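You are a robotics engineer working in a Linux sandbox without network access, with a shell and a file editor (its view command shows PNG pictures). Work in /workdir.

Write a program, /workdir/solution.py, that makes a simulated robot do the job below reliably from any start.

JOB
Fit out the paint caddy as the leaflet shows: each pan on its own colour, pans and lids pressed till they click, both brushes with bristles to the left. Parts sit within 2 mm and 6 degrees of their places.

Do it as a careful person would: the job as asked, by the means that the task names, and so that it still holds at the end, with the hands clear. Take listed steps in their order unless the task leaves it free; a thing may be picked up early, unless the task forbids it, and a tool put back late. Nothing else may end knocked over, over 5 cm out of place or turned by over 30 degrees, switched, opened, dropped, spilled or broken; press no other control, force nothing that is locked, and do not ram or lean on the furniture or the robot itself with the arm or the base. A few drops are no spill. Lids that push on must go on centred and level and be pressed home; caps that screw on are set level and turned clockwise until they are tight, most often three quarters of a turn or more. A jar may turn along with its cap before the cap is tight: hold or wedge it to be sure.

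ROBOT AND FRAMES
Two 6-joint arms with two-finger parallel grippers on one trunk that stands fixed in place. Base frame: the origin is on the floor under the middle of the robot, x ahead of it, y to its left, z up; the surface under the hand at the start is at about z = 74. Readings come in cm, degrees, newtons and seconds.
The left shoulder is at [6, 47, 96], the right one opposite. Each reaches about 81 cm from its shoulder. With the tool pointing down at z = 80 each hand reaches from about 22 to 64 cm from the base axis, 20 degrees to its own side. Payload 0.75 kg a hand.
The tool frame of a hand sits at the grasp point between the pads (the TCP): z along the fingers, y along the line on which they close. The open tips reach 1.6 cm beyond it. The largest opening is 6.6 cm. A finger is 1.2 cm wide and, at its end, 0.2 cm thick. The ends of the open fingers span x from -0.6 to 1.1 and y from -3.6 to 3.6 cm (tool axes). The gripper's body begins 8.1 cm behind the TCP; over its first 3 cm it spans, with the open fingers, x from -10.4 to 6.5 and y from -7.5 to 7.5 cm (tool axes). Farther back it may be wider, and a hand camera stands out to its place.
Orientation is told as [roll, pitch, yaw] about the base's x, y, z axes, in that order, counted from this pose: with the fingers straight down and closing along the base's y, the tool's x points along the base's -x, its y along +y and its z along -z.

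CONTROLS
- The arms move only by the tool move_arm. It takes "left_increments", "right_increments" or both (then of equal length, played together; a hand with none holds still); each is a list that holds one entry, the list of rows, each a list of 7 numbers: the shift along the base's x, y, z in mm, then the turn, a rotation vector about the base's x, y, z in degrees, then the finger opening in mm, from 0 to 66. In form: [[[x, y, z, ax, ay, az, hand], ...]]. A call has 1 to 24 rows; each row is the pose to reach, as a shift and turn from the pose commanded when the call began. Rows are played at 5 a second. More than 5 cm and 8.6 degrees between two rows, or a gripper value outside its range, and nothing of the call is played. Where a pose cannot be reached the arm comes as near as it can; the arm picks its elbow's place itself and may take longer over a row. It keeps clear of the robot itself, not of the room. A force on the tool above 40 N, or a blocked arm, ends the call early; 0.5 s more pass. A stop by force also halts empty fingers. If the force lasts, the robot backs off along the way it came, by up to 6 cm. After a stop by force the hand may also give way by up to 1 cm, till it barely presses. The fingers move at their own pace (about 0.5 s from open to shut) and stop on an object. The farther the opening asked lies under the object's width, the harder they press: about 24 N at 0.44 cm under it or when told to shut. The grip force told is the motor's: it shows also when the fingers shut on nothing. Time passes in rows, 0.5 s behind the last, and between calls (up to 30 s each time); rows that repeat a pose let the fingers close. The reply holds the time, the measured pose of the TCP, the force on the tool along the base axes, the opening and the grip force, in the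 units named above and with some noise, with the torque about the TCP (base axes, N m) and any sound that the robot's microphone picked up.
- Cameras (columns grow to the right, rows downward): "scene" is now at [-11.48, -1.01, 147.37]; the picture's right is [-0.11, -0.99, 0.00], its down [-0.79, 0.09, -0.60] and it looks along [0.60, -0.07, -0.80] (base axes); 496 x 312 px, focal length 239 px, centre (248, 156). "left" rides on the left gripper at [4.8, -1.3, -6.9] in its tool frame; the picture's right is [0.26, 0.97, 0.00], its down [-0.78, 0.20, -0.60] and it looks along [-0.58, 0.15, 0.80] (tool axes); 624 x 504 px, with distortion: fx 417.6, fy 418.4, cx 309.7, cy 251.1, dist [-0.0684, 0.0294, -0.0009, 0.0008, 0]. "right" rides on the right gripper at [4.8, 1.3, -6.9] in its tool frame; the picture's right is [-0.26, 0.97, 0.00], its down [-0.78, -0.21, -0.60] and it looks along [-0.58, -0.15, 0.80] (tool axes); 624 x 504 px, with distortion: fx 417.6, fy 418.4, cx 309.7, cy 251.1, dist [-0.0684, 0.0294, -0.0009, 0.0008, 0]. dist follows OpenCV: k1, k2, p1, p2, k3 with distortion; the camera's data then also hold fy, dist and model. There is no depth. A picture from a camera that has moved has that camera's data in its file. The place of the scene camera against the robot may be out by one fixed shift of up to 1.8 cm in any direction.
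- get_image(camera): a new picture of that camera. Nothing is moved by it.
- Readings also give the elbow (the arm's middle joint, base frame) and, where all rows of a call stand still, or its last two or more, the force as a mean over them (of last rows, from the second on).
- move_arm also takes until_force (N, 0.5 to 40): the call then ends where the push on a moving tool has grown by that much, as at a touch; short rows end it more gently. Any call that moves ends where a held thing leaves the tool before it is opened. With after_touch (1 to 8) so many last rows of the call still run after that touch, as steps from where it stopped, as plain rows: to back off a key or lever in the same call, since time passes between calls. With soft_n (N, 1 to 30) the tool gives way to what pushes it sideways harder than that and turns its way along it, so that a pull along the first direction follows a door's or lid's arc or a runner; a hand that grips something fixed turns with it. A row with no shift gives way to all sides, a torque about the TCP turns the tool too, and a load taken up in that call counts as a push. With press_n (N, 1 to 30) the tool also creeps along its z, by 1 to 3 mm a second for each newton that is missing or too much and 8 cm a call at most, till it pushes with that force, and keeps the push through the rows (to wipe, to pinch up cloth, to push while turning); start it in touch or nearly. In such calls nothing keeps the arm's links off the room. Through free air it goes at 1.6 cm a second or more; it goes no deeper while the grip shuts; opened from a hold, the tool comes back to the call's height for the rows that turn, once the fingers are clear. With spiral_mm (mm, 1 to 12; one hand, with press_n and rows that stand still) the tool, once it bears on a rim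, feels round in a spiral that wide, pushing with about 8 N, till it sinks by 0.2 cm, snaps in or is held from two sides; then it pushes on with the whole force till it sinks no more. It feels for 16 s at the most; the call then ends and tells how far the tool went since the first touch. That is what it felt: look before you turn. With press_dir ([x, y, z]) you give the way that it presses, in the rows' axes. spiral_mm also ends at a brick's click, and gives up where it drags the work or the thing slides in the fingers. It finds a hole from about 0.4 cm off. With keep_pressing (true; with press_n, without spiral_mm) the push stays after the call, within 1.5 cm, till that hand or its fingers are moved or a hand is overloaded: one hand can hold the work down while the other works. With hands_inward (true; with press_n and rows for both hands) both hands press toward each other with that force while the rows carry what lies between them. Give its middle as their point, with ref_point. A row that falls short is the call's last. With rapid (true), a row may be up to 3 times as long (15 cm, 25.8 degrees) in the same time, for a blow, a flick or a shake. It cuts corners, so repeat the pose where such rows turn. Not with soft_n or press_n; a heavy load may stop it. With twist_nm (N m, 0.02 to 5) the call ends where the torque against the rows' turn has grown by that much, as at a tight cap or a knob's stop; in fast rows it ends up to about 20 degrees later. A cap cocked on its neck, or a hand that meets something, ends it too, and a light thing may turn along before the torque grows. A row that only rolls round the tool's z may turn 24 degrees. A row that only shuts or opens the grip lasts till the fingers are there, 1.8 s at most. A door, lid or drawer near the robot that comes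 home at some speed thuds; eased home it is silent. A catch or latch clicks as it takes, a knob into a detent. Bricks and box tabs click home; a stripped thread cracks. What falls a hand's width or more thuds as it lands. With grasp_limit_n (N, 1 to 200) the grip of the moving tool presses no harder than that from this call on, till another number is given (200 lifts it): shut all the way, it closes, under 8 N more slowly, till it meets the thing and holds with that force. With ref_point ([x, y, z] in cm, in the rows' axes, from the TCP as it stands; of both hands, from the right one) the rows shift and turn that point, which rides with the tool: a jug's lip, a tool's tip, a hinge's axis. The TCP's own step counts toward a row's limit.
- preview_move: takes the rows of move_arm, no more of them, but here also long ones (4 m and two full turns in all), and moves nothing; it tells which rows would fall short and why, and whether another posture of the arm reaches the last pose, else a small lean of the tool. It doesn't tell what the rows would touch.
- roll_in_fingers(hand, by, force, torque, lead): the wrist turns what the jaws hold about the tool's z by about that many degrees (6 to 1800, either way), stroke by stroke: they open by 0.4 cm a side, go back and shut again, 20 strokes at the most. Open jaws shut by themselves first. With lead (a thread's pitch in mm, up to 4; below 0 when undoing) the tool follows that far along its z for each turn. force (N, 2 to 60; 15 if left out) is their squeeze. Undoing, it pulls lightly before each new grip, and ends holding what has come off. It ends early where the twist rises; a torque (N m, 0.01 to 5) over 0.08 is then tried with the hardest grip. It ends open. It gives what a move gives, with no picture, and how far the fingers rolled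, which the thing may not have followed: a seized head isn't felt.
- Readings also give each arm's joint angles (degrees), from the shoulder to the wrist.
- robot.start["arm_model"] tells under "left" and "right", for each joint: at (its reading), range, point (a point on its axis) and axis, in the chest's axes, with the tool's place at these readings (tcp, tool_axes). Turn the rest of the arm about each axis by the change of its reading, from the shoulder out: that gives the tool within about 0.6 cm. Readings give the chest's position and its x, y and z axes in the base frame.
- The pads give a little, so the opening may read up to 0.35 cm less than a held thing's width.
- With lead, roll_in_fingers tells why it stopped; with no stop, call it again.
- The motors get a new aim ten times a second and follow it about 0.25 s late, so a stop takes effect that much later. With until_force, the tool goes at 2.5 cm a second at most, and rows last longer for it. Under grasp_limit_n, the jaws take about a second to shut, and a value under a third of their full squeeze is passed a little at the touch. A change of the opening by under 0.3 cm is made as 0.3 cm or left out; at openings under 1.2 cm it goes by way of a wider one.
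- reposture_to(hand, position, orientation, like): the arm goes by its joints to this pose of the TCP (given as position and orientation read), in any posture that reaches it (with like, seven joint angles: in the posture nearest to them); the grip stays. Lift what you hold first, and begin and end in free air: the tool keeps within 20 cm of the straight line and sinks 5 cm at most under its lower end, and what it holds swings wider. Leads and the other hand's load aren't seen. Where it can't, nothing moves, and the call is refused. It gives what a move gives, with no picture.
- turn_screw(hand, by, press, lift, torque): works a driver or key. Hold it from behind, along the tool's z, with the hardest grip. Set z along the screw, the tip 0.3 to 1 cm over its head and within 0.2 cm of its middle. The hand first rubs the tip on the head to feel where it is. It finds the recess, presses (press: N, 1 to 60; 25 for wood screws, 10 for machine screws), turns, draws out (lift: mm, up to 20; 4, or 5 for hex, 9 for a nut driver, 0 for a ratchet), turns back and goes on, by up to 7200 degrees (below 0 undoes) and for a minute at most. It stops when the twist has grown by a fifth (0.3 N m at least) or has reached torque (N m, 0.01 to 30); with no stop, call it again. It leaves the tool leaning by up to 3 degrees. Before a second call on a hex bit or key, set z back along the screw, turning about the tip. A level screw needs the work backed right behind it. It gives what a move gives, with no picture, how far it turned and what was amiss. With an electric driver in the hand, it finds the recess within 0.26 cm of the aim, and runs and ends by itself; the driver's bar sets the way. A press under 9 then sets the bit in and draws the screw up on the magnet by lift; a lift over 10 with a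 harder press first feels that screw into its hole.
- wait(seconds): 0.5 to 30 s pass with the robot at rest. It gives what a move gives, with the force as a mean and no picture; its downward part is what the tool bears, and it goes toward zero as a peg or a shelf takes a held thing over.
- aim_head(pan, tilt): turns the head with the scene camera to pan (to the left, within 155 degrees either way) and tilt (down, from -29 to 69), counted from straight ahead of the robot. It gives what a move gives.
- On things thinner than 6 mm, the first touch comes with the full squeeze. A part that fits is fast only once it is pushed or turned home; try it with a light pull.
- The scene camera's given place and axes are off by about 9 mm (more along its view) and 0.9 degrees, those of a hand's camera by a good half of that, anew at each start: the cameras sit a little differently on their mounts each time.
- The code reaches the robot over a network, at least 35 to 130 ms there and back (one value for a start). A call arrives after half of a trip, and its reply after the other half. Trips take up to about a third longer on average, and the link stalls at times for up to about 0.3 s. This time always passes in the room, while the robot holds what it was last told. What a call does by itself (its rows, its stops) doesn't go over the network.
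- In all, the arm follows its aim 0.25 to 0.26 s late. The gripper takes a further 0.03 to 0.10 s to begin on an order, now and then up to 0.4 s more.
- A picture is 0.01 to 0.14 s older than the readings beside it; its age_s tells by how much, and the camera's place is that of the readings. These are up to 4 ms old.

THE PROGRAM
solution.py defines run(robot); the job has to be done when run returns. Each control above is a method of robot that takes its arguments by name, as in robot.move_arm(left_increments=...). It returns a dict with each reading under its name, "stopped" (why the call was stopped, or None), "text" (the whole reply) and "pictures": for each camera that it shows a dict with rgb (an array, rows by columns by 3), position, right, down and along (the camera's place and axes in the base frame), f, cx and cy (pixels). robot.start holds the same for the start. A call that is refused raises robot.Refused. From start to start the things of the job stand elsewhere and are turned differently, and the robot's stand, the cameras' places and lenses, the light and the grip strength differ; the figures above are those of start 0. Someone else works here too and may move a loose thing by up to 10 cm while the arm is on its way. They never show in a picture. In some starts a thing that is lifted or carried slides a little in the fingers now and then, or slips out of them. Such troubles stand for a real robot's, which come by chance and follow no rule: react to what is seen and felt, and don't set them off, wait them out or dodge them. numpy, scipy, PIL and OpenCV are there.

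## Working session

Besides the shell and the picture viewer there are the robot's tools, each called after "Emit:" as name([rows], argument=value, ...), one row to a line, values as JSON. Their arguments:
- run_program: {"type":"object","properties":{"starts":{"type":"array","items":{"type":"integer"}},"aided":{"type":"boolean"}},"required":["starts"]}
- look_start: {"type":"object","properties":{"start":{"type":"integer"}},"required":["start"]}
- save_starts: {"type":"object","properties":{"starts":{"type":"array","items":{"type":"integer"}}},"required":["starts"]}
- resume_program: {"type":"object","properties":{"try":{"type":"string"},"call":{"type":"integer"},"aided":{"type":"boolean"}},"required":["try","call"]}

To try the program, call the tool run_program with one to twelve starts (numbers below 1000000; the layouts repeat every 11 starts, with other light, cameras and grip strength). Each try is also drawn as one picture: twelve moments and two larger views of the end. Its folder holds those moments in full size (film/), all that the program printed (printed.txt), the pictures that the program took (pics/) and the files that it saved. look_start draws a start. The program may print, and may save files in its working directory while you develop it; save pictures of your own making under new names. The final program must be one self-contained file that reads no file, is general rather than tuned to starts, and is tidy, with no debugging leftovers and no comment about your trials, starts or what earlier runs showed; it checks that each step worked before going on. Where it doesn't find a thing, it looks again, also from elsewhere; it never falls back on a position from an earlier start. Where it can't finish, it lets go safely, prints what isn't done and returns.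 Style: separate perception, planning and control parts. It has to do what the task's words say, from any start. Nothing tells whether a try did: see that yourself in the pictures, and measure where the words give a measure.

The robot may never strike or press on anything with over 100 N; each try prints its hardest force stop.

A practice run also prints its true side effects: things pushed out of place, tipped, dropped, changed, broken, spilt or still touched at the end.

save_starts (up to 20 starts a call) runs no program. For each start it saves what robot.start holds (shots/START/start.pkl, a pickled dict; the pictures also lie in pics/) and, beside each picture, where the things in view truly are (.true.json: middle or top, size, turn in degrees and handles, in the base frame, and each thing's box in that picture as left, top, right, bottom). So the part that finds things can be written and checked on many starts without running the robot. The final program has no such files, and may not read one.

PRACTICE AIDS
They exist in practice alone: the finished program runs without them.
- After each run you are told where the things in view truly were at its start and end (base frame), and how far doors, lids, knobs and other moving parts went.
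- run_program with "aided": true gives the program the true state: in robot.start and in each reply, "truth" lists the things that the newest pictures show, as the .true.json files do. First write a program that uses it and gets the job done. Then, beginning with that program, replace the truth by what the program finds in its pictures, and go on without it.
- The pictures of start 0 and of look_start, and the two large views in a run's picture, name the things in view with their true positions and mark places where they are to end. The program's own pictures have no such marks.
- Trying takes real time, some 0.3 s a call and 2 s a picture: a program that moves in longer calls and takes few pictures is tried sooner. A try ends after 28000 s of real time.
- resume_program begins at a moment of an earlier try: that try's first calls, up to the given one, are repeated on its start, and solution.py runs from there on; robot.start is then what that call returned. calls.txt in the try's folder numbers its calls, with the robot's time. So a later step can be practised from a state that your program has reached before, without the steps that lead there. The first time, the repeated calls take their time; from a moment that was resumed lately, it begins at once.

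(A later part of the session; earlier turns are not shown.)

```bash
cd /workdir && cat src/d_caddy.py src/e_parts.py
```

```text
# ======================================================================================
# Perception: the caddy, and calibrating the arms by it
# ======================================================================================

def search_caddy(view, cell=0.5):
    """Likely poses of the caddy anywhere on the table, the best first."""
    xs, ys = np.arange(0, 100, cell), np.arange(-70, 70, cell)
    pixels = view.project(np.stack(np.broadcast_arrays(xs[:, None], ys[None], CADDY_Z), -1))
    seen, clear = np.log(view.sample(view.rgb, pixels) + DARK_LEVEL), view.shows(pixels)
    points, wanted = caddy_patches()
    kinds, which = np.unique(wanted, axis=0, return_inverse=True)
    gains = [(likeness(seen, kind) * clear).astype(np.float32) for kind in kinds]
    pad, found = int(21 / cell), []
    for yaw in range(0, 360, 4):
        cells = (carry(flat_pose(0, 0, 0, yaw), points)[:, :2] / cell).round().astype(int) + pad
        score = sum(gains[k][i:i + len(xs) - 2 * pad, j:j + len(ys) - 2 * pad] for (i, j), k in zip(cells, which.ravel()))
        i, j = np.unravel_index(score.argmax(), score.shape)
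        found.append((score[i, j], flat_pose(xs[i + pad], ys[j + pad], CADDY_Z, yaw)))
    poses = []
    for _, caddy in sorted(found, key=lambda item: -item[0]):
        if all(abs(wrapped(yaw_of(caddy) - yaw_of(other))) > 30 for other in poses):
            poses.append(caddy)
    return poses[:2]


def sight_caddy(view, guess):
    """Fits the empty caddy to a picture from a camera whose pose is known only roughly."""
    start, _ = match_patches(view, caddy_patches(), guess, 80, (-8, -4, 0, 4, 8), (0.92, 1, 1.08))
    fit = fit_edges(view, caddy_edges, start, [2, 2, 2, 5, 5, 5], (12, 9, 7, 5, 4, 3, 2))
    return fit if fit.share > 0.62 and fit.count > 150 else None


def calibrate(arms, sights, caddy):
    """Sets each arm's joint offsets and camera mount so that all (arm, view, fit) sights agree. Gives the caddy's pose."""
    prepared = []
    for arm, view, fit in sights:
        lever = np.eye(6)
        lever[:3, 3:] = np.cross(np.eye(3), fit.pose[:3, 3] - view.eye).T * np.pi / 180
        spread = 4 * fit.covariance + lever @ np.diag([0.03] * 3 + [0.06] * 3) ** 2 @ lever.T
        prepared.append((arms.index(arm), view.read_angles, inverse(view.pose) @ fit.pose,
                         np.linalg.inv(np.linalg.cholesky(spread))))
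    prior = np.array(([2.5] * 6 + [0.7] * 3 + [0.7] * 3 + [0.2, 0.2, 0.2]) * len(arms) + [5, 5, 10])

    def parts(values):
        own = values[:-3].reshape(len(arms), 15)
        mounts = [arm.read_mount @ nudge(v[6:12]) for arm, v in zip(arms, own)]
        places = [flat_pose(*(caddy[:2, 3] + v[:2]), CADDY_Z, yaw_of(caddy) + v[2]) for v in own[:, 12:] + values[-3:]]
        return own[:, :6], mounts, places

    def misses(values):
        offsets, mounts, places = parts(values)
        rows = [weight @ gap(places[k], arms[k].chain.forward(angles + offsets[k]) @ mounts[k] @ seen)
                for k, angles, seen, weight in prepared]
        return np.r_[np.ravel(rows), values / prior]

    solution = least_squares(misses, np.zeros(len(prior)), x_scale=prior, max_nfev=15)
    solution = least_squares(misses, solution.x, x_scale=prior, loss="cauchy", f_scale=2.5, max_nfev=15)
    offsets, mounts, places = parts(solution.x)
    for arm, offset, mount in zip(arms, offsets, mounts):
        arm.offsets, arm.mount = offset, mount
    doubts = np.sqrt(np.diag(np.linalg.inv(solution.jac.T @ solution.jac)))[:-3].reshape(len(arms), 15)
    return places[0], doubts[:, 6:9].max(1)


# ======================================================================================
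# Perception: the loose parts
# ======================================================================================

CELL = 0.125
PLAN_Z = TABLE_Z + PAN_HEIGHT
ON_TABLE = [1.0, 1.0, 0.04, 0.02, 0.02, 20]
SIGHT_RANGE = 60.0
LEAST_SHARE = {"cup": 0.5, "dish": 0.52, "white": 0.6, "brush": 0.55}


@dataclass(eq=False)
class Part:
    """A loose part: a pan's colour or another kind, its pose, how well it fitted and from how far it was seen."""
    kind: str
    pose: np.ndarray
    share: float = 1.0
    distance: float = 0.0

    @property
    def place(self):
        return self.pose[:3, 3]

    def overlaps(self, other):
        return np.linalg.norm((self.place - other.place)[:2]) < sum(1.9 if p.kind in ROUND else 1.0 for p in (self, other))


class Plan:
    """A part of a picture, redrawn as if seen from straight above, with the strength of its edges in 18 directions."""
    PAD = 28

    def __init__(self, view, low, high):
        self.view, self.low = view, np.asarray(low, float) - self.PAD * CELL
        count = ((np.asarray(high) - low) / CELL).astype(int) + 2 * self.PAD + 1
        points = self.points(np.stack(np.meshgrid(*map(np.arange, count), indexing="ij"), -1))
        pixels = view.project(points)
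        nearest = np.linalg.norm(points - view.eye, axis=2).min()
        blurred = cv2.GaussianBlur(view.rgb, (0, 0), max(0.6, 0.45 * CELL * view.focal[0] / nearest))
        self.tones = np.log(view.sample(blurred, pixels) + DARK_LEVEL)
        self.clear = cv2.erode(view.shows(pixels).astype(np.uint8), np.ones((3, 3))) > 0
        dx, dy = (cv2.Sobel(self.tones, -1, *order) / 4 for order in ((0, 1), (1, 0)))
        xx, xy, yy = ((a * b).sum(2) for a, b in ((dx, dx), (dx, dy), (dy, dy)))
        sizes = [np.sqrt(np.abs(c * c * xx + 2 * c * s * xy + s * s * yy))
                 for c, s, _ in heading(np.arange(18) * 10.0).astype(np.float32)]
        rises = [np.maximum(sizes[k] - 1.5 * sizes[k - 9], 0) * self.clear for k in range(18)]
        self.edges = [rise / (rise + 0.04) for rise in rises]

    def points(self, cells):
        cells = np.asarray(cells, float)
        return np.concatenate([self.low + CELL * cells, np.full(cells.shape[:-1] + (1,), PLAN_Z)], -1)

    def at_height(self, cells, z):
        eye = self.view.eye
        return eye + (self.points(cells) - eye) * (eye[2] - z) / (eye[2] - PLAN_Z)

    def match(self, outline, z):
        """For each cell, how well the edges of a level outline at height z show with its middle there."""
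        scale = (self.view.eye[2] - PLAN_Z) / (self.view.eye[2] - z)
        cells = np.clip((outline.points[:, :2] * scale / CELL).round().astype(int), -self.PAD, self.PAD) + self.PAD
        ways = (np.degrees(np.arctan2(outline.across[:, 1], outline.across[:, 0])) / 10).round().astype(int) % 18
        rows, columns = np.array(self.clear.shape) - 2 * self.PAD
        score = np.zeros((rows, columns), np.float32)
        for (i, j), way in zip(cells, ways):
            score += self.edges[way][i:i + rows, j:j + columns]
        return np.pad(score / len(cells), self.PAD)


def peaks_of(score, least, apart):
    size = 2 * int(apart / CELL) + 1
    cells = np.argwhere((score >= cv2.dilate(score, np.ones((size, size)))) & (score > least))
    return cells[np.argsort(-score[tuple(cells.T)])]


def tone_at(view, points):
    """The middling tone at those of the points that show, or None if few do."""
    pixels = view.project(points)
    pixels = pixels[view.shows(pixels)]
    if len(pixels) < 0.5 * len(points):
        return None
    return np.median(np.log(view.sample(view.smooth, pixels) + DARK_LEVEL), axis=0)


def colour_miss(seen, name):
    """How far a tone lies from what a colour looks like in shade, in light or with a sheen on it."""
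    colour = np.array(PALETTE[name], float)
    shaded = colour * SHADOW ** np.linspace(0, 1.5, 7)[:, None]
    shiny = (colour ** 2.2 + np.linspace(0, 0.48, 7)[:, None] ** 2.2 * np.array(PALETTE["white"]) ** 2.2) ** (1 / 2.2)
    miss = seen - np.log(np.r_[shaded, shiny] + DARK_LEVEL)
    return np.min(np.linalg.norm(chroma(miss), axis=1) + 0.5 * np.maximum(np.abs(miss.mean(1)) - 0.08, 0))


def paint_colour(view, pan):
    """The colour of the paint in a pan at this pose, if it shows plainly."""
    seen = tone_at(view, carry(pan, grid((0, 0), PAINT * 0.7, PAN_HEIGHT, (4, 6))))
    if seen is None:
        return None
    miss, colour = min((colour_miss(seen, colour), colour) for colour in COLOURS)
    return colour if miss < 0.28 else None


def table_share(view, points):
    """The share of the points, among those that show, that look like the table top in light or shade."""
    pixels = view.project(points)
    pixels = pixels[view.shows(pixels)]
    if len(pixels) < 5:
        return 0.0
    red, green, blue = np.log(view.sample(view.smooth, pixels) + DARK_LEVEL).T - tone("table")[:, None]
    warmth = red - blue
    return np.mean((warmth > -0.04) & (warmth < 0.1 - 0.5 * np.minimum(green, -0.1))
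                   & (np.abs(green - 0.6 * red - 0.4 * blue) < 0.06))


def pan_guesses(plan):
    top = rectangle_edges((0, 0), (PAN + PAINT) / 2, 0, "rim", None, 0.3, 0.25)
    scores = np.array([plan.match(top.moved(flat_pose(0, 0, 0, yaw)), PLAN_Z) for yaw in range(0, 180, 10)])
    for i, j in peaks_of(scores.max(0), 0.52, 0.7):
        guess = flat_pose(*plan.points((i, j))[:2], TABLE_Z, 10 * scores[:, i, j].argmax())
        colour = paint_colour(plan.view, guess)
        if colour and (colour != "white" or scores[:, i, j].max() > 0.68):
            yield colour, guess


def round_guesses(plan):
    for kind, (radius, height, bore) in ROUND.items():
        rim = joined([circle_edges((0, 0), r, 0, kind, None, 36) for r in (radius, bore) if r])
        for cell in peaks_of(plan.match(rim, TABLE_Z + height), 0.48, 0.6):
            guess = flat_pose(*plan.at_height(cell, TABLE_Z + height)[:2], TABLE_Z, 0)
            seen = tone_at(plan.view, carry(guess, grid((0, 0), (1.1, 1.1), height, (5, 5))))
            if seen is not None and (likeness(seen, tone("lid")) > 0.1 if kind == "lid" else np.linalg.norm(chroma(seen)) < 0.25):
                yield kind, guess


def redness(tones):
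    red, green, blue = np.moveaxis(tones, -1, 0)
    return red - green - np.maximum(green - blue, 0)


def brush_guesses(plan):
    _, labels, boxes, _ = cv2.connectedComponentsWithStats(((redness(plan.tones) > 0.4) & plan.clear).astype(np.uint8))
    for label in np.flatnonzero(boxes[1:, 4] * CELL ** 2 > 3) + 1:
        points = plan.at_height(np.argwhere(labels == label), RACK_Z)
        middle = points.mean(0)
        axis, side, _ = np.linalg.svd(points - middle, full_matrices=False)[2]
        if not 4 < np.ptp(points @ axis) < 12 or np.std(points @ side) > 0.55:
            continue
        for way in (axis, -axis):
            place = middle + way * (((points - middle) @ way).max() - FERRULE[0])
            guess = flat_pose(*place, np.degrees(np.arctan2(way[1], way[0])))
            steel, hair = (tone_at(plan.view, carry(guess, grid((x, 0), (0.4, 0.15), 0.1, (5, 3)))) for x in (4.4, 6.2))
            if steel is not None and hair is not None and hair[0] - hair[2] > max(0.35, steel[0] - steel[2] + 0.25):
                yield "brush", guess


def fit_part(view, kind, guess):
    """The part at about this pose, if its edges show there and the table shows round it."""
    place = guess[:3, 3]
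    ring = place + np.concatenate([heading(np.arange(24) * 15.0) * r for r in ((8, 9) if kind == "brush" else (3.3, 4.0))])
    if table_share(view, ring + UP) < 0.5:
        return None
    distance = np.linalg.norm(view.eye - place)
    reach = int(np.clip((240 if kind == "brush" else 85) / distance, 3, 14))
    onward = unit((place - view.eye) * (1, 1, 0))
    fit = best_fit(view, part_shape(kind), [shifted(guess, onward * d) for d in (0, 0.2, -0.2, 0.4)], ON_TABLE,
                   (reach, (reach + 2) // 2, 3, 2))
    return Part(kind, fit.pose, fit.share, distance) if fit.share > LEAST_SHARE.get(kind, 0.7) else None


def find_parts(view, caddy, around=None, within=SIGHT_RANGE):
    """The parts that the view shows standing on the table or lying on the rack, near the point given or anywhere."""
    points = table_points(*WORK_AREA, 1.5)
    near = np.linalg.norm((points - (view.eye if around is None else around))[:, :2], axis=1) < within
    points = points[near & in_sight(view, points)]
    if not len(points):
        return []
    plan = Plan(view, points[:, :2].min(0) - 1, points[:, :2].max(0) + 1)
    found = [fit_part(view, kind, guess) for kind, guess in (*pan_guesses(plan), *round_guesses(plan), *brush_guesses(plan))
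             if off_caddy(caddy, guess[:3, 3]) > 0 and in_sight(view, guess[None, :3, 3])[0]]
    parts = []
    for part in sorted(filter(None, found), key=lambda part: -part.share):
        if not any(part.overlaps(other) for other in parts):
            parts.append(part)
    return parts


def off_caddy(caddy, points):
    """How far the points lie outside the board's outline."""
    return np.linalg.norm(np.maximum(np.abs(carry(inverse(caddy), points)[..., :2]) - BOARD, 0), axis=-1)


def in_sight(view, points):
    """Which points lie in the picture, near and steeply enough to tell what stands there."""
    sight = view.eye - points
    distance = np.linalg.norm(sight, axis=1)
    return (distance < SIGHT_RANGE) & (sight[:, 2] > 0.55 * distance) & view.shows(view.project(points))
```

```bash
cd /workdir && cat src/f_arm.py src/g_views.py solution.py dev/rec.py
```

```text
# ======================================================================================
# Control: the arms
# ======================================================================================

JOINTS = [0, 1, 3, 4, 5, 6]
BASE, SHOULDER, ELBOW, SWIVEL, PITCH, ROLL = range(6)
PLAY = np.array([0.1, 0.73, 0.35, 0.07, 0.12, 0.1])     # how far friction lets each joint trail its command
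STIFFNESS = np.array([2.4, 2.4, 2.4, 1.1, 1.1, 1.1])    # N m for a degree
UNBORNE = (4.0, (-0.7, 0, -13.0), 0.47)                 # the hand's weight that sags, where it acts; the upper arm's sag
WRIST_TO_TOOL = 20.0
ROWS_PER_CALL = 24
WIDE_OPEN = 6.6


class Trouble(Exception):
    """A step could not be done."""


class Chain:
    """An arm's six joints: from their angles to the tool's pose and back."""

    def __init__(self, start, side):
        model = start["arm_model"][side]
        chest = pose(start["chest position"], np.array(start["chest axes"]).T)
        self.zero = np.array(model["at"])[JOINTS]
        self.limits = np.array(model["range"])[JOINTS]
        self.points = carry(chest, np.array(model["point"])[JOINTS])
        self.axes = unit(np.array(model["axis"])[JOINTS] @ chest[:3, :3].T)
        self.tool = chest @ pose(model["tcp"], np.array(model["tool_axes"]).T)
        self.tool[:3, :3] = Rotation.from_matrix(self.tool[:3, :3]).as_matrix()
        self.shoulder = self.points[1]

    def links(self, angles):
        turns = turn(self.axes * (angles - self.zero)[:, None])
        links = [np.eye(4)]
        for rotation, point in zip(turns, self.points):
            links.append(links[-1] @ pose(point - rotation @ point, rotation))
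        return np.array(links)

    def forward(self, angles):
        return self.links(angles)[-1] @ self.tool

    def motion(self, angles, point=(0, 0, 0)):
        """The tool's pose, and the shift of a point of it and its turn for a degree of each joint."""
        links = self.links(angles)
        tool = links[-1] @ self.tool
        axes = np.einsum("nij,nj->ni", links[:-1, :3, :3], self.axes)
        points = np.einsum("nij,nj->ni", links[:-1, :3, :3], self.points) + links[:-1, :3, 3]
        return tool, np.c_[np.cross(axes, carry(tool, point) - points) * np.pi / 180, axes].T

    def flex(self, angles, force, torque=(0, 0, 0), point=(0, 0, 0)):
        """How far the commands must lie beyond the joints for a point of the tool to push like this."""
        jacobian = self.motion(angles, point)[1]
        return (jacobian[:3].T @ force * 1.8 / np.pi + jacobian[3:].T @ torque) / STIFFNESS

    def sag(self, angles):
        weight, point, upper_arm = UNBORNE
        sag = self.flex(angles, -weight * UP, point=point)
        sag[SHOULDER] += upper_arm * np.sin(np.radians(angles[SHOULDER]))
        return sag

    def solve(self, goal, seed):
        """The angles nearest to the seed that give this pose, or None."""
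        angles = np.array(seed, float)
        for _ in range(50):
            tool, jacobian = self.motion(angles)
            miss = gap(tool, goal)
            if np.abs(miss).max() < 1e-4:
                return angles
            step = np.linalg.solve(jacobian.T @ jacobian + 1e-5 * np.eye(6), jacobian.T @ miss)
            angles += step * min(1.0, 25 / np.abs(step).max())
        return None

    def posture(self, goal):
        """The angles, elbow up and clear of the joints' ends, for a pose with the fingers pointing downward."""
        wrist = goal[:3, 3] - WRIST_TO_TOOL * goal[:3, 2] - self.shoulder
        if not 18 < np.linalg.norm(wrist) < 59.9:
            return None
        bearing = np.degrees(np.arctan2(wrist[1], wrist[0]))
        way = np.sign(self.axes[0, 2])
        roll = wrapped(bearing - yaw_of(goal[:3, :3] @ TOOL_DOWN))
        angles = self.solve(goal, [way * bearing, 30, 80, 0, 70, way * roll])
        if angles is None:
            return None
        angles = wrapped(angles)
        inside = (angles > self.limits[:, 0] + 5) & (angles < self.limits[:, 1] - 5)
        return angles if inside.all() and angles[2] > 22 and angles[4] > 12 else None


class Arm:
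    """Moves one arm and takes its camera's pictures. Poses are true ones, as far as the arm is calibrated."""

    def __init__(self, robot, side):
        self.robot, self.side = robot, side
        self.chain = Chain(robot.start, side)
        self.take_reading(robot.start)
        self.command = self.read_angles - self.chain.sag(self.read_angles)
        self.offsets = np.zeros(6)      # true angles less those read
        self.way = np.zeros(6)          # the way each joint last went
        self.opening = WIDE_OPEN
        self.sounds = ""
        picture = robot.start["pictures"][side]
        self.white = table_colour(picture["rgb"])
        self.read_mount = inverse(self.chain.forward(self.read_angles)) @ camera_pose(picture)
        self.mount = self.read_mount
        self.finger_margin = 22

    def take_reading(self, reply):
        self.reply = reply
        rotation = Rotation.from_euler("xyz", reply[self.side + "_orientation"], degrees=True).as_matrix() @ TOOL_DOWN
        rough = np.array(reply[self.side + "_joint angles"])[JOINTS]
        exact = self.chain.solve(pose(reply[self.side + "_position"], rotation), rough)
        self.read_angles = rough if exact is None else exact
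        self.width = reply[self.side + "_grip_width"]

    @property
    def angles(self):
        return self.read_angles + self.offsets

    @property
    def pose(self):
        return self.chain.forward(self.angles)

    def reaches(self, goal):
        return self.chain.posture(goal) is not None

    def look(self):
        picture = self.robot.get_image(camera=self.side)["pictures"][self.side]
        view = View(picture, self.white)
        angles = self.chain.solve(view.pose @ inverse(self.read_mount), self.read_angles)
        view.read_angles = self.read_angles if angles is None else angles
        view.tool = self.chain.forward(view.read_angles + self.offsets)
        view.pose = view.tool @ self.mount
        for hull in finger_hulls(self.width):
            view.blank(carry(view.tool, hull), self.finger_margin)
        return view

    def play(self, commands, **options):
        """Sends these joint commands as the rows of one call."""
        origin = self.chain.forward(self.command)
        steps = [gap(origin, self.chain.forward(command)) for command in commands]
        rows = [[float(v) for v in (*step[:3] * 10, *step[3:], self.opening * 10)] for step in steps]
        self.take_reading(self.robot.move_arm(**{self.side + "_increments": [rows]}, **options))
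        self.command = commands[-1]
        self.sounds += self.reply["text"]
        if self.reply["stopped"]:
            wrench = (-np.array(self.reply[self.side + name]) for name in ("_wrist_force", "_ft_torque"))
            self.command = self.read_angles + np.clip(self.chain.flex(self.angles, *wrench, (0, 0, -WRIST_TO_TOOL)), -2, 2)
        return not self.reply["stopped"]

    def follow(self, path, opening=None, **options):
        """Goes through these joint angles; each command leads its joint by the play that friction takes up."""
        self.opening = self.opening if opening is None else opening
        commands, anchor = [], self.angles
        for angles in path:
            turned = np.abs(angles - anchor) > 0.2 * PLAY
            self.way = np.where(turned, np.sign(angles - anchor), self.way)
            anchor = np.where(turned, angles, anchor)
            commands.append(angles - self.offsets - self.chain.sag(angles) + self.way * PLAY)
        commands = self.in_steps(commands)
        parts = np.array_split(commands, int(np.ceil(len(commands) / ROWS_PER_CALL)))
        if not all(self.play(part, **options) for part in parts):
            raise Trouble(f"the {self.side} arm was stopped: {self.reply['stopped']}")

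    def in_steps(self, commands):
        """The commands, with more put between those that lie farther apart than a row may."""
        out = [self.command]
        for command in commands:
            step = gap(self.chain.forward(out[-1]), self.chain.forward(command))
            size = max(np.linalg.norm(step[:3]) / 4.8, np.linalg.norm(step[3:]) / 8.3)
            out += list(np.linspace(out[-1], command, 2 if size < 1 else int(1.3 * size) + 2)[1:])
        return np.array(out[1:])

    def path_to(self, goal, angles, stride):
        """Joint angles along a straight line to the goal, eased at both ends, with the tool turning as its joints allow."""
        start, last = self.chain.forward(angles), self.chain.posture(goal)
        if last is None:
            raise Trouble(f"the {self.side} arm cannot reach {goal[:3, 3].round(1)}")
        tools = [self.chain.forward(a) for a in np.linspace(angles, last, 7)]
        turning = max(np.linalg.norm(gap(a, b)[3:]) for a, b in zip(tools, tools[1:])) * 6
        rows = max(np.linalg.norm(gap(start, goal)[:3]) / stride, turning / 7.5, np.abs(last - angles)[:3].max() / 7)
        steps = np.r_[0.5, np.ones(int(rows)), 0.5] if rows > 0.5 else np.ones(1)
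        path = []
        for share in np.cumsum(steps) / steps.sum():
            plain = angles + (last - angles) * share
            tool = self.chain.forward(plain)
            line = start[:3, 3] + (goal[:3, 3] - start[:3, 3]) * share
            outward = np.linalg.norm((line - self.chain.shoulder)[:2]) > 24
            exact = self.chain.solve(pose(line if outward else np.r_[tool[:2, 3], line[2]], tool[:3, :3]), plain)
            path.append(plain if exact is None or np.abs(exact - plain).max() > 60 else exact)
        return path

    def move(self, *goals, stride=4.2, opening=None):
        """Goes through free air along straight lines, so many cm in each row."""
        path = [self.angles]
        for goal in goals:
            path += self.path_to(goal, path[-1], stride)
        self.follow(path[1:] + path[-1:], opening)
        self.learn(path[-1])

    def learn(self, aim, share=0.6):
        """Rows count from the pose last commanded, which is not told: what a free move misses by shows where that lies."""
        self.command = self.command + share * (self.angles - aim)

    def settle(self, goal, within):
        """Corrects what a move has left."""
        for _ in range(3):
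            if np.linalg.norm(gap(self.pose, goal)[:3]) > within:
                self.move(goal)

    def steer(self, goal, point=(0, 0, 0), rows=2, bearing=False):
        """A small step that brings a point of the tool to where the goal pose has it, and the tool to its yaw.

        The elbow rests and the shoulder alone sets the height, so that a light push on the work lasts through it.
        """
        joints = [BASE, SHOULDER, PITCH, ROLL]
        tool, jacobian = self.chain.motion(self.angles, point)
        miss = np.r_[carry(goal, point) - carry(tool, point), gap(tool, goal)[5]]
        aim = self.angles
        aim[joints] += np.linalg.solve(jacobian[[0, 1, 2, 5]][:, joints], miss)
        self.way[[ELBOW, SWIVEL]] = 0
        self.follow([aim] * rows)
        self.learn(aim, 0.5 * (np.arange(6) != SHOULDER) if bearing else 0.5)

    def set_opening(self, opening, **options):
        self.opening = opening
        self.play([self.command], **options)

# ======================================================================================
# Planning: where to look from
# ======================================================================================

TRAVEL_Z = 85.0
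BETWEEN_TIPS = np.array([0.4, 0.0, 1.6])
WORK_AREA = np.array([(18.0, -62.0), (77.0, 64.0)])


def bearing_from(arm, point):
    return np.degrees(np.arctan2(*(np.asarray(point)[:2] - arm.chain.shoulder[:2])[::-1]))


def parking_pose(arm):
    return hand_pose(arm.chain.shoulder + (25, 0.1 * arm.chain.shoulder[1], 4), 0)


def view_pose(arm, target, distance, swing=0.0, lean=(0, 0)):
    """The tool's pose for seeing the target between the fingertips.

    Swing turns the tool from the way out from its shoulder; lean tips the fingers to the left and outward.
    """
    bearing = bearing_from(arm, target)
    tool = hand_pose((0, 0, 0), bearing + swing, turn([0, 0, bearing]) @ [lean[0], -lean[1], 0])
    eye = arm.mount[:3, 3]
    return shifted(tool, target - carry(tool, eye + distance * unit(BETWEEN_TIPS - eye)))


def in_free_air(arm, tool, lowest=TRAVEL_Z - 1):
    """Whether the hand keeps above the things, off the robot's platform and short of the leaflet."""
    return tool[2, 3] >= lowest and 23 <= tool[0, 3] <= 60 and arm.reaches(tool)


def calibration_poses(arm, caddy, count, rng):
    """Poses that show the caddy from postures as unlike each other as may be."""
    poses, features = [], []
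    for _ in range(500):
        target = carry(caddy, (rng.uniform(-11, 3), rng.uniform(-1, 5), 0))
        tool = view_pose(arm, target, rng.uniform(17, 36), rng.uniform(-125, 125), (rng.uniform(-18, 18), rng.uniform(-12, 32)))
        if len(poses) < 60 and tool[2, 3] < 100 and in_free_air(arm, tool):
            poses.append(tool)
            features.append(arm.chain.posture(tool) / [40, 30, 30, 14, 16, 45])
    features = np.array(features)
    chosen = [int(np.abs(features[:, ROLL]).argmin())]
    while len(chosen) < min(count, len(poses)):
        chosen.append(int(np.linalg.norm(features[:, None] - features[chosen], axis=2).min(1).argmax()))
    return [poses[k] for k in sorted(chosen, key=lambda k: features[k, ROLL])]


def well_seen(view, points):
    """Which points of the table a view shows, with room round them, from near and steeply enough."""
    sight = view.eye - points
    distance = np.linalg.norm(sight, axis=1)
    seen = (distance < 56) & (sight[:, 2] > 0.62 * distance)
    for offset in heading(np.arange(4) * 90.0) * 2.5:
        seen &= view.shows(view.project(points + offset))
    return seen


def survey_poses(arm, sample_view, points, rng):
    """A few poses whose pictures together show the points, as far as the arm can show them."""
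    poses, cover = [], []
    for _ in range(700):
        target = points[rng.integers(len(points))]
        tool = view_pose(arm, target, rng.uniform(38, 48), rng.normal(0, 50), (0, rng.uniform(-20, 15)))
        if len(poses) < 200 and in_free_air(arm, tool):
            poses.append(tool)
            cover.append(well_seen(sample_view.seen_from(tool @ arm.mount), points))
    chosen, unseen = [], np.ones(len(points), bool)
    while poses:
        gains = (np.array(cover) & unseen).sum(1)
        if gains.max() < max(1, 0.006 * len(points)):
            break
        chosen.append(poses[gains.argmax()])
        unseen &= ~cover[gains.argmax()]
    return shortest_tour(arm, chosen)


def shortest_tour(arm, poses):
    left, tour, angles = [(arm.chain.posture(tool), tool) for tool in poses], [], arm.angles
    while left:
        angles, tool = left.pop(int(np.argmin([np.abs((other - angles) * [2, 2, 1, 1, 1, 1]).max() for other, _ in left])))
        tour.append(tool)
    return tour


def table_points(low, high, spacing=3.0):
    xs, ys = np.meshgrid(np.arange(low[0], high[0] + 0.1, spacing), np.arange(low[1], high[1] + 0.1, spacing))
    return np.c_[xs.ravel(), ys.ravel(), np.full(xs.size, TABLE_Z + 1)]


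import sys,time; sys.path.insert(0,'/workdir/dev')
from rec import *
def run(robot):
    robot=Rec(robot); arms=L,R=[Arm(robot,k) for k in('left','right')]; rng=np.random.default_rng(0); C=None; res=[]
    mv=Arm.move
    def move(a,*g,**k):
        b=a.bias.copy(); mv(a,*g,**k); res.append((robot.tag,a.side,a.chain.posture(g[-1]),a.angles,b,a.way.copy(),gap(g[-1],a.pose)))
    Arm.move=move
    try:
        for a in arms: a.move(parking_pose(a))
        robot.aim_head(pan=0,tilt=55); p=robot.get_image(camera='scene')['pictures']['scene']
        C=search_caddy(View(p,table_colour(p['rgb'])))[0]; sights=[]
        for a in arms:
            guess=None; own=[]; robot.tag='calib'
            for T in calibration_poses(a,C,7,rng):
                a.move(T); v=a.look()
                f=sight_caddy(v,search_caddy(v)[0] if guess is None else guess)
                if f: own.append((a,v,f)); guess,d=calibrate([a],own,f.pose if guess is None else guess)
            sights+=own; C,d=calibrate(arms,sights,C); a.finger_margin=6
            print(a.side,len(own),d,end='; ')
            robot.tag='survey'
            for T in survey_poses(a,v,table_points((20,0 if a is L else -60),(76,62 if a is L else 2)),rng):
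                a.move(T); a.look()
            for name in (['white','black','yellow','red','brown'] if a is L else ['cup','dish','lid','brush']):
                ts=sorted([t for t in robot.known.values() if kind_of(t)==name],key=lambda t:np.linalg.norm(t['centre']-a.chain.shoulder))
                if not ts: continue
                c=np.array(ts[0]['centre']); b=bearing_from(a,c); robot.tag='close '+name
                for lean in range(0,45,5):
                    T=hand_pose(c+UP,0 if name=='brush' else b+rng.uniform(-60,60),turn([0,0,b])@[0,-lean,0])
                    if name=='brush': T=hand_pose(c+UP,ts[0]['yaw']-90,turn([0,0,b])@[0,-lean,0])
                    H=T@pose((0,0,-8))
                    if a.reaches(T) and a.reaches(H):
                        a.move(H); a.look(); robot.tag='settle'; a.move(H); a.move(H); robot.tag='down'; a.move(T@pose((0,0,-4)),stride=2); robot.tag='up'; a.move(T@pose((0,0,-10))); break
            a.move(parking_pose(a))
    finally: robot.save(C=C,res=res)
"""dev only: logging robot wrapper, view store, checkpoints"""
import sys,time,pickle,json,glob,os; sys.path.insert(0,'/workdir/dev')
import core
from core import *
cv2.setNumThreads(1)
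np.set_printoptions(precision=2,suppress=True,linewidth=220)
def extra(o): return [x for x in o['text'].split('\n') if x and not x.startswith(('t:','left_','right_','chest','head','left joints','right joints'))]
class Rec:
    now=None
    def __init__(s,robot,first=0): s.r=robot; s.start=robot.start; s.Refused=robot.Refused; s.log=[]; s.views=[]; s.n=first; s.tag=''; s.known={}; s.last=robot.start; Rec.now=s; s.note(robot.start)
    def note(s,o):
        if 'truth' in o: s.truth=o['truth']
        for t in o.get('truth',[]): s.known[(t['name'],round(t['centre'][0]),round(t['centre'][1]))]=t
    def __getattr__(s,n):
        if n.startswith('__') or n=='truth': raise AttributeError(n)
        def f(**kw):
            t=time.time(); o=getattr(s.r,n)(**kw); s.n+=1; s.note(o); s.last=o
            s.log.append((s.n,n,kw,{k:v for k,v in o.items() if k!='pictures'},time.time()-t)); 
            if n=='get_image': s.pic=o['pictures'][kw['camera']]
            return o
        return f
    def save(s,**more): pickle.dump(dict(log=s.log,views=s.views,known=list(s.known.values()),start={k:v for k,v in s.start.items() if k!='pictures'},**more),open('rec.pkl','wb'))
_look=Arm.look
def look(self):
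    v=_look(self); r=Rec.now
    if r:
        v.index=r.n
        r.views.append(dict(index=r.n,tag=r.tag,side=self.side,pose=v.pose,tool=v.tool,width=self.width,white=self.white,read_angles=v.read_angles,margin=self.finger_margin,truth=r.last.get('truth'),
            pic={k:x for k,x in r.pic.items() if k!='rgb'},jpg=cv2.imencode('.png',r.pic['rgb'])[1]))
    return v
Arm.look=look
def load(run):
    d=pickle.load(open(glob.glob(f'/workdir/runs/{run}*/rec.pkl')[0],'rb')); return d
def view_of(d):
    v=View(dict(d['pic'],rgb=cv2.imdecode(d['jpg'],1)),d['white']); v.__dict__.update({k:d[k] for k in('index','tag','side','pose','tool','width','read_angles','truth')})
    for hull in finger_hulls(v.width): v.blank(carry(v.tool,hull),d['margin'])
    return v
def kind_of(t):
    n=t['name']
    return 'lid' if 'lid' in n else 'cup' if 'cup' in n else 'dish' if 'dish' in n else 'brush' if 'brush' in n else n.split()[0] if 'pan' in n else 'caddy' if 'caddy' in n else None
```

```bash
cd /workdir && cat dev/dbg.py dev/det.py dev/layouts.py dev/xp.py dev/lib.py; ls runs/016_start9 runs/018_start16; cat start0/pics/000_scene.true.json 2>/dev/null | head -50; ls shots/0 shots/0/pics
```

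```text
from core import *
import pickle
np.set_printoptions(precision=2,suppress=True,linewidth=220)
def draw(view,shape,T,k=1.5,crop=None,col=(0,255,0),im=None):
    if im is None:
        im=np.clip(view.rgb,0,255).astype(np.uint8).copy(); im[view.clear==0]=im[view.clear==0]//2+np.uint8([0,0,50])
        im=cv2.resize(im,None,fx=k,fy=k,interpolation=cv2.INTER_CUBIC)[:,:,::-1].copy()
    if shape is not None:
        e=shape(carry(inverse(T),view.eye)).moved(T)
        if len(e.points):
            px,n=edge_lines(view,e); off,ok=find_edges(view,e,px,n,2); sh=view.shows(px)
            for p,o,f,s in zip(px,off,ok,sh):
                if np.abs(p).max()<5000: cv2.circle(im,tuple((((p+.5)*k-.5)*16).round().astype(int)),16,(255,255,0) if not s else col if f and abs(o)<1.2 else (0,0,255),-1,cv2.LINE_AA,4)
    return im
def sheet(ims,cols,name='tmp/a.png'):
    ims=list(ims)
    h=max(i.shape[0] for i in ims); w=max(i.shape[1] for i in ims)
    ims=[cv2.copyMakeBorder(i,0,h-i.shape[0],0,w-i.shape[1],0) for i in ims]
    while len(ims)%cols: ims.append(ims[0]*0)
    cv2.imwrite('/workdir/'+name,np.vstack([np.hstack(ims[i:i+cols]) for i in range(0,len(ims),cols)]))
def toolpose(o,side): return pose(o[side+'_position'],Rotation.from_euler('xyz',o[side+'_orientation'],degrees=True).as_matrix()@TOOL_DOWN)
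import sys,time; sys.path.insert(0,'/workdir/dev')
from rec import *
from dbg import draw,sheet
from multiprocessing import Pool
STARTS=[13,15,16,17,18,19,20,21,22,23,25]
def crop(v,shape,T,k=2.2,size=(470,340),at=None,text=''):
    im=draw(v,shape,T,k); p=(v.project([T[:3,3] if at is None else carry(T,at)])[0]+.5)*k
    im=cv2.warpAffine(im,np.array([[1,0,round(size[0]/2-p[0])],[0,1,round(size[1]/2-p[1])]],float),size)
    cv2.putText(im,text,(3,14),0,.45,(0,255,255),1); return im
def tp(t):
    return flat_pose(*t['centre'][:2],76 if kind_of(t)=='brush' else 74,t['yaw']-90*(kind_of(t)=='brush'))
def one(run):
    d=load(run); C=d['C']; out=[]; vs=[view_of(x) for x in d['views'] if x['tag']!='calib']
    found=[find_parts(v,C) for v in vs]
    for v,ps in zip(vs,found):
        ts=[t for t in v.truth if kind_of(t) not in(None,'caddy')]; used=set()
        ts+=[t for t in d['known'] if kind_of(t) not in(None,'caddy') and len(v.truth)>=16 and not any(np.hypot(*(np.subtract(t['centre'],u['centre'])[:2]))<1 for u in ts)]
        for t in ts:
            k=kind_of(t); c=np.array(t['centre']); m=[p for p in ps if np.linalg.norm((p.place-c)[:2])<2]; dist=np.linalg.norm(v.eye-c)
            if m: used.add(id(m[0]))
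            if m and m[0].kind==k: out.append(('ok',k,m[0].share,dist,None,v.tag))
            elif m: out.append(('WRONG',k,m[0].share,dist,crop(v,part_shape(m[0].kind),m[0].pose,min(3,dist/12),(230,200),text=f'{run[-2:]}/{v.index} W {m[0].kind} {m[0].share:.2f}'),v.tag))
            elif well_seen(v,c[None])[0]: out.append(('MISS',k,0,dist,crop(v,None,tp(t),min(3,dist/12)/(1+(k=='brush')),(230,200),text=f'{run[-2:]}/{v.index} M {k} {dist:.0f}'),v.tag))
        for p in ps:
            if id(p) in used: continue
            others=sum(any(q.kind==p.kind and np.linalg.norm(q.place-p.place)<1.5 and q.share>.75 for q in qs) for qs in found)
            if len(v.truth)>=16 and p.kind in('lid','black','brown','gold') and others>=1: out.append(('ok',p.kind,p.share,p.distance,None,v.tag))
            else: out.append(('FALSE',p.kind,p.share,p.distance,crop(v,part_shape(p.kind),p.pose,min(3,p.distance/12),(230,200),text=f'{run[-2:]}/{v.index} F {p.kind} {p.share:.2f}'),v.tag))
    return out
if __name__=='__main__':
    t=time.time(); out=sum(Pool(2).map(one,[f'018_start{s}' for s in STARTS]),[])
    for k in COLOURS+['dish','cup','lid','brush']:
        o=[x for x in out if x[1]==k]; s=np.array([x[2] for x in o if x[0]=='ok'])
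        print(k.ljust(7),{r:sum(x[0]==r for x in o) for r in('ok','MISS','WRONG','FALSE')},'close miss',sum(x[0]!='ok' and x[5]=='close '+k for x in o),np.percentile(s,[5,25,50]) if len(s) else '','false',np.sort([x[2] for x in o if x[0]=='FALSE'])[-3:])
    bad=sorted([x for x in out if x[0]!='ok' and (len(sys.argv)<2 or x[0] in sys.argv or x[1] in sys.argv)],key=lambda x:x[:2])
    if bad: sheet([bad[i][4] for i in np.unique(np.linspace(0,len(bad)-1,48).astype(int))],8)
    print(time.time()-t)
import json,glob,pickle,numpy as np
def load():
    L={}
    for s in range(31):
        for f in glob.glob(f'/workdir/shots/{s}/**/*.true.json',recursive=True):
            d=json.load(open(f)); ts=d if isinstance(d,list) else d.get('things',d.get('truth'))
            for t in ts: L.setdefault(s%11,{})[(t['name'],round(t['centre'][0]),round(t['centre'][1]))]=t
    return {k:list(v.values()) for k,v in L.items()}
if __name__=='__main__':
    L=load()
    for k in sorted(L): print(k,len(L[k]),sorted({t['name'] for t in L[k] if 'pan' not in t['name']}))
"""experiment helpers"""
import sys; sys.path.insert(0,'/workdir/dev')
from core import *
import pickle
from lib import Log, truth
np.set_printoptions(precision=2,suppress=True,linewidth=220)
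def extra(o): return [x for x in o['text'].split('\n') if not x.startswith(('t:','left_','right_','chest','head','left joints','right joints'))]
def tpose(t,z=None): return flat_pose(t['centre'][0],t['centre'][1],t['foot_top_z'][0] if z is None else z,t['yaw'])
def settle(arm,T,n=2,tol=.1,**kw):
    arm.move(T,**kw)
    for i in range(n):
        if np.linalg.norm(gap(arm.pose,T)[:3])<tol: break
        arm.move(T)
    return gap(arm.pose,T)
def resumed(robot,run):
    s=dict(pickle.load(open(f'/workdir/runs/{run}/log.pkl','rb'))[0][2]); now=robot.start
    robot=Log(robot); robot.start=s; robot.log[0]=('start',{},s); arms=[Arm(robot,k) for k in('left','right')]
    for a in arms: a.take_reading(now); a.opening=6.6 if a.width>6.4 else 0
    return robot,arms
def show(tag,arm,name=None,ref=None):
    o=arm.reply; s=arm.side; t=''
    if name:
        tt=truth(o,name)
        t=[(x['centre'],x['yaw'],x['tilt'],x['foot_top_z']) for x in tt+truth(o,'caddy')]
    print(tag,'t',o['t'],'pose',(arm.pose[:3,3] if ref is None else gap(ref,arm.pose)),'F',o[s+'_wrist_force'],'w',o[s+'_grip_width'],o['stopped'],extra(o),t)
import numpy as np, pickle, time
from scipy.spatial.transform import Rotation as Rot
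R0=np.diag([-1.,1,-1])
def rpy(o): return Rot.from_euler('xyz',o,degrees=True).as_matrix()@R0
def rv(v): return Rot.from_rotvec(v,degrees=True).as_matrix()
def Rz(a): return rv([0,0,a])
class Log:
    """wraps robot, logs all calls"""
    def __init__(s,robot): s.r=robot; s.start=robot.start; s.Refused=robot.Refused; s.log=[('start',{},robot.start)]
    def __getattr__(s,n):
        def f(**kw):
            t=time.time(); o=getattr(s.r,n)(**kw); o['real']=(t,time.time()); s.log.append((n,kw,o)); return o
        return f
    def save(s): pickle.dump(s.log,open('log.pkl','wb'))
class Kin:
    def __init__(s,start,side):
        m=start['arm_model'][side]; idx=[0,1,3,4,5,6]
        C=np.array(start['chest axes']).T; c=np.array(start['chest position'])
        s.q0=np.array(m['at'])[idx]; s.rng=np.array(m['range'])[idx]
        s.pt=np.array(m['point'])[idx]@C.T+c; s.ax=np.array(m['axis'])[idx]@C.T
        s.ax/=np.linalg.norm(s.ax,axis=1)[:,None]
        s.p0=C@np.array(m['tcp'])+c; s.R0=Rot.from_matrix(C@np.array(m['tool_axes']).T).as_matrix()
    def fk(s,q,jac=False):
        R=np.eye(3); t=np.zeros(3); A=[];P=[]
        for i in range(6):
            A.append(R@s.ax[i]); P.append(R@s.pt[i]+t)
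            Ri=rv(s.ax[i]*(q[i]-s.q0[i])); t=t+R@(s.pt[i]-Ri@s.pt[i]); R=R@Ri
        p=R@s.p0+t; Rt=R@s.R0
        if not jac: return p,Rt
        A=np.array(A);P=np.array(P)
        return p,Rt,np.vstack([np.cross(A,p-P).T*np.pi/180,A.T])
    def ik(s,p,R,q):
        q=np.array(q,float)
        for it in range(60):
            pp,RR,J=s.fk(q,True)
            e=np.r_[p-pp,Rot.from_matrix(R@RR.T).as_rotvec(degrees=True)]
            if np.abs(e).max()<1e-5: break
            d=np.linalg.solve(J.T@J+1e-5*np.eye(6),J.T@e); q+=d*min(1,15/np.abs(d).max())
        return q,np.abs(e).max()
class Arm:
    def __init__(s,robot,side):
        s.r=robot; s.side=side; s.last=robot.start; s.kin=Kin(robot.start,side)
        s.p=np.array(robot.start[side+'_position']); s.R=rpy(robot.start[side+'_orientation']); s.g=66; s.quiet=False
    @property
    def pos(s): return np.array(s.last[s.side+'_position'])
    @property
    def rot(s): return rpy(s.last[s.side+'_orientation'])
    @property
    def q(s): return np.array(s.last[s.side+'_joint angles'])[[0,1,3,4,5,6]]
    def go(s,p=None,R=None,g=None,n=None,hold=0,step=3.5,**kw):
        p=s.p if p is None else np.array(p,float); R=s.R if R is None else R
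        g=s.g if g is None else g
        d=p-s.p; r=Rot.from_matrix(R@s.R.T).as_rotvec(degrees=True)
        n=n or int(max(1,np.ceil(np.linalg.norm(d)/step),np.ceil(np.linalg.norm(r)/8)))
        rows=[[*(d*10*(i+1)/n),*(r*(i+1)/n),g] for i in range(n)]
        rows+= [rows[-1]]*hold
        rows=[[float(x) for x in r] for r in rows]
        l=s.last=s.r.move_arm(**{s.side+'_increments':[rows]},**kw)
        s.p=p; s.R=R; s.g=g
        if isinstance(s.r,Log): l['cmd']=(s.side,p.copy(),R.copy())
        extra=[x for x in l['text'].split('\n') if not x.startswith(('t:','left_','right_','chest','head','left joints','right joints'))]
        if not s.quiet or extra: print(s.side,'cmd',p.round(2),'read',l[s.side+'_position'],l[s.side+'_orientation'],'F',l[s.side+'_wrist_force'],'w',l[s.side+'_grip_width'],l['stopped'],extra)
        return l
    def pic(s):
        return s.r.get_image(camera=s.side)

class Arm2(Arm):
    """joint dead band compensated"""
    BAND=np.array([0.15,0.85,0.5,0.2,0.2,0.17])
    def __init__(s,robot,side):
        super().__init__(robot,side); s.c=np.zeros(6); s.band=s.BAND.copy(); s.upd()
    def upd(s):
        s.qr=s.kin.ik(s.pos,s.rot,s.q)[0]; s.qc=s.kin.ik(s.p,s.R,s.qr)[0]
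    def to(s,p=None,R=None,g=None,n=None,hold=0,step=3.5,dead=0.02,learn=True,**kw):
        p=s.pos if p is None else np.array(p,float); R=s.rot if R is None else R; g=s.g if g is None else g
        p0,R0_=s.pos,s.rot; d=p-p0; r=Rot.from_matrix(R@R0_.T).as_rotvec(degrees=True)
        n=n or int(max(1,np.ceil(np.linalg.norm(d)/step),np.ceil(np.linalg.norm(r)/5.5)))
        if n>22:
            s.to(p0+d/2,rv(r/2)@R0_,g,step=step); return s.to(p,R,g,step=step,hold=hold,**kw)
        q=s.qr.copy(); lead=np.clip(s.qc+s.c-s.qr,-s.band,s.band); rows=[]; sg=np.zeros(6)
        for k in range(1,n+1):
            qn,e=s.kin.ik(p0+d*k/n,rv(r*k/n)@R0_,q)
            if e>0.01: print('IK fail',e)
            mv=np.abs(qn-q)>dead/n; sg=np.where(mv,np.sign(qn-q),sg); lead=np.where(mv,sg*s.band,lead); q=qn
            pc,Rc=s.kin.fk(q-s.c+lead)
            rows.append([float(x) for x in(*((pc-s.p)*10),*Rot.from_matrix(Rc@s.R.T).as_rotvec(degrees=True),g)])
        rows+=[rows[-1]]*hold
        q0=s.qr.copy()
        l=s.last=s.r.move_arm(**{s.side+'_increments':[rows]},**kw)
        s.p,s.R,s.g=pc,Rc,g; s.upd(); l['cmd']=(s.side,pc,Rc); l['aim']=(p,R)
        if learn and not l['stopped']:
            e=s.qr-s.qc; moved=(s.qr-q0)*sg>0.06
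            moved|=np.abs(s.qr-q0)>1
            s.c=np.where(moved,e+sg*s.band,np.clip(s.c,e-s.band,e+s.band))
            stuck=(~moved)&(sg!=0); s.c=np.where(stuck,e+sg*s.band,s.c)
        extra=[x for x in l['text'].split('\n') if not x.startswith(('t:','left_','right_','chest','head','left joints','right joints'))]
        if not s.quiet or extra: print(s.side,'aim',p.round(2),'err mm',((s.pos-p)*10).round(1),'deg',Rot.from_matrix(s.rot@R.T).as_rotvec(degrees=True).round(1),'dq',(q-q0).round(2),'qe',(s.qr-q).round(2),'F',l[s.side+'_wrist_force'],'w',l[s.side+'_grip_width'],l['stopped'],extra)
        return l
def truth(o,name):
    return [t for t in o.get('truth',[]) if name in t['name']]
runs/016_start9:
calls.txt
film
film.png
log.pkl
pics
printed.txt
rec.pkl
solution.py

runs/018_start16:
calls.txt
film
film.png
pics
printed.txt
rec.pkl
solution.py
shots/0:
pics
start.pkl

shots/0/pics:
000_left.json
000_left.png
000_left.true.json
000_right.json
000_right.png
000_right.true.json
000_scene.json
000_scene.png
000_scene.true.json
```

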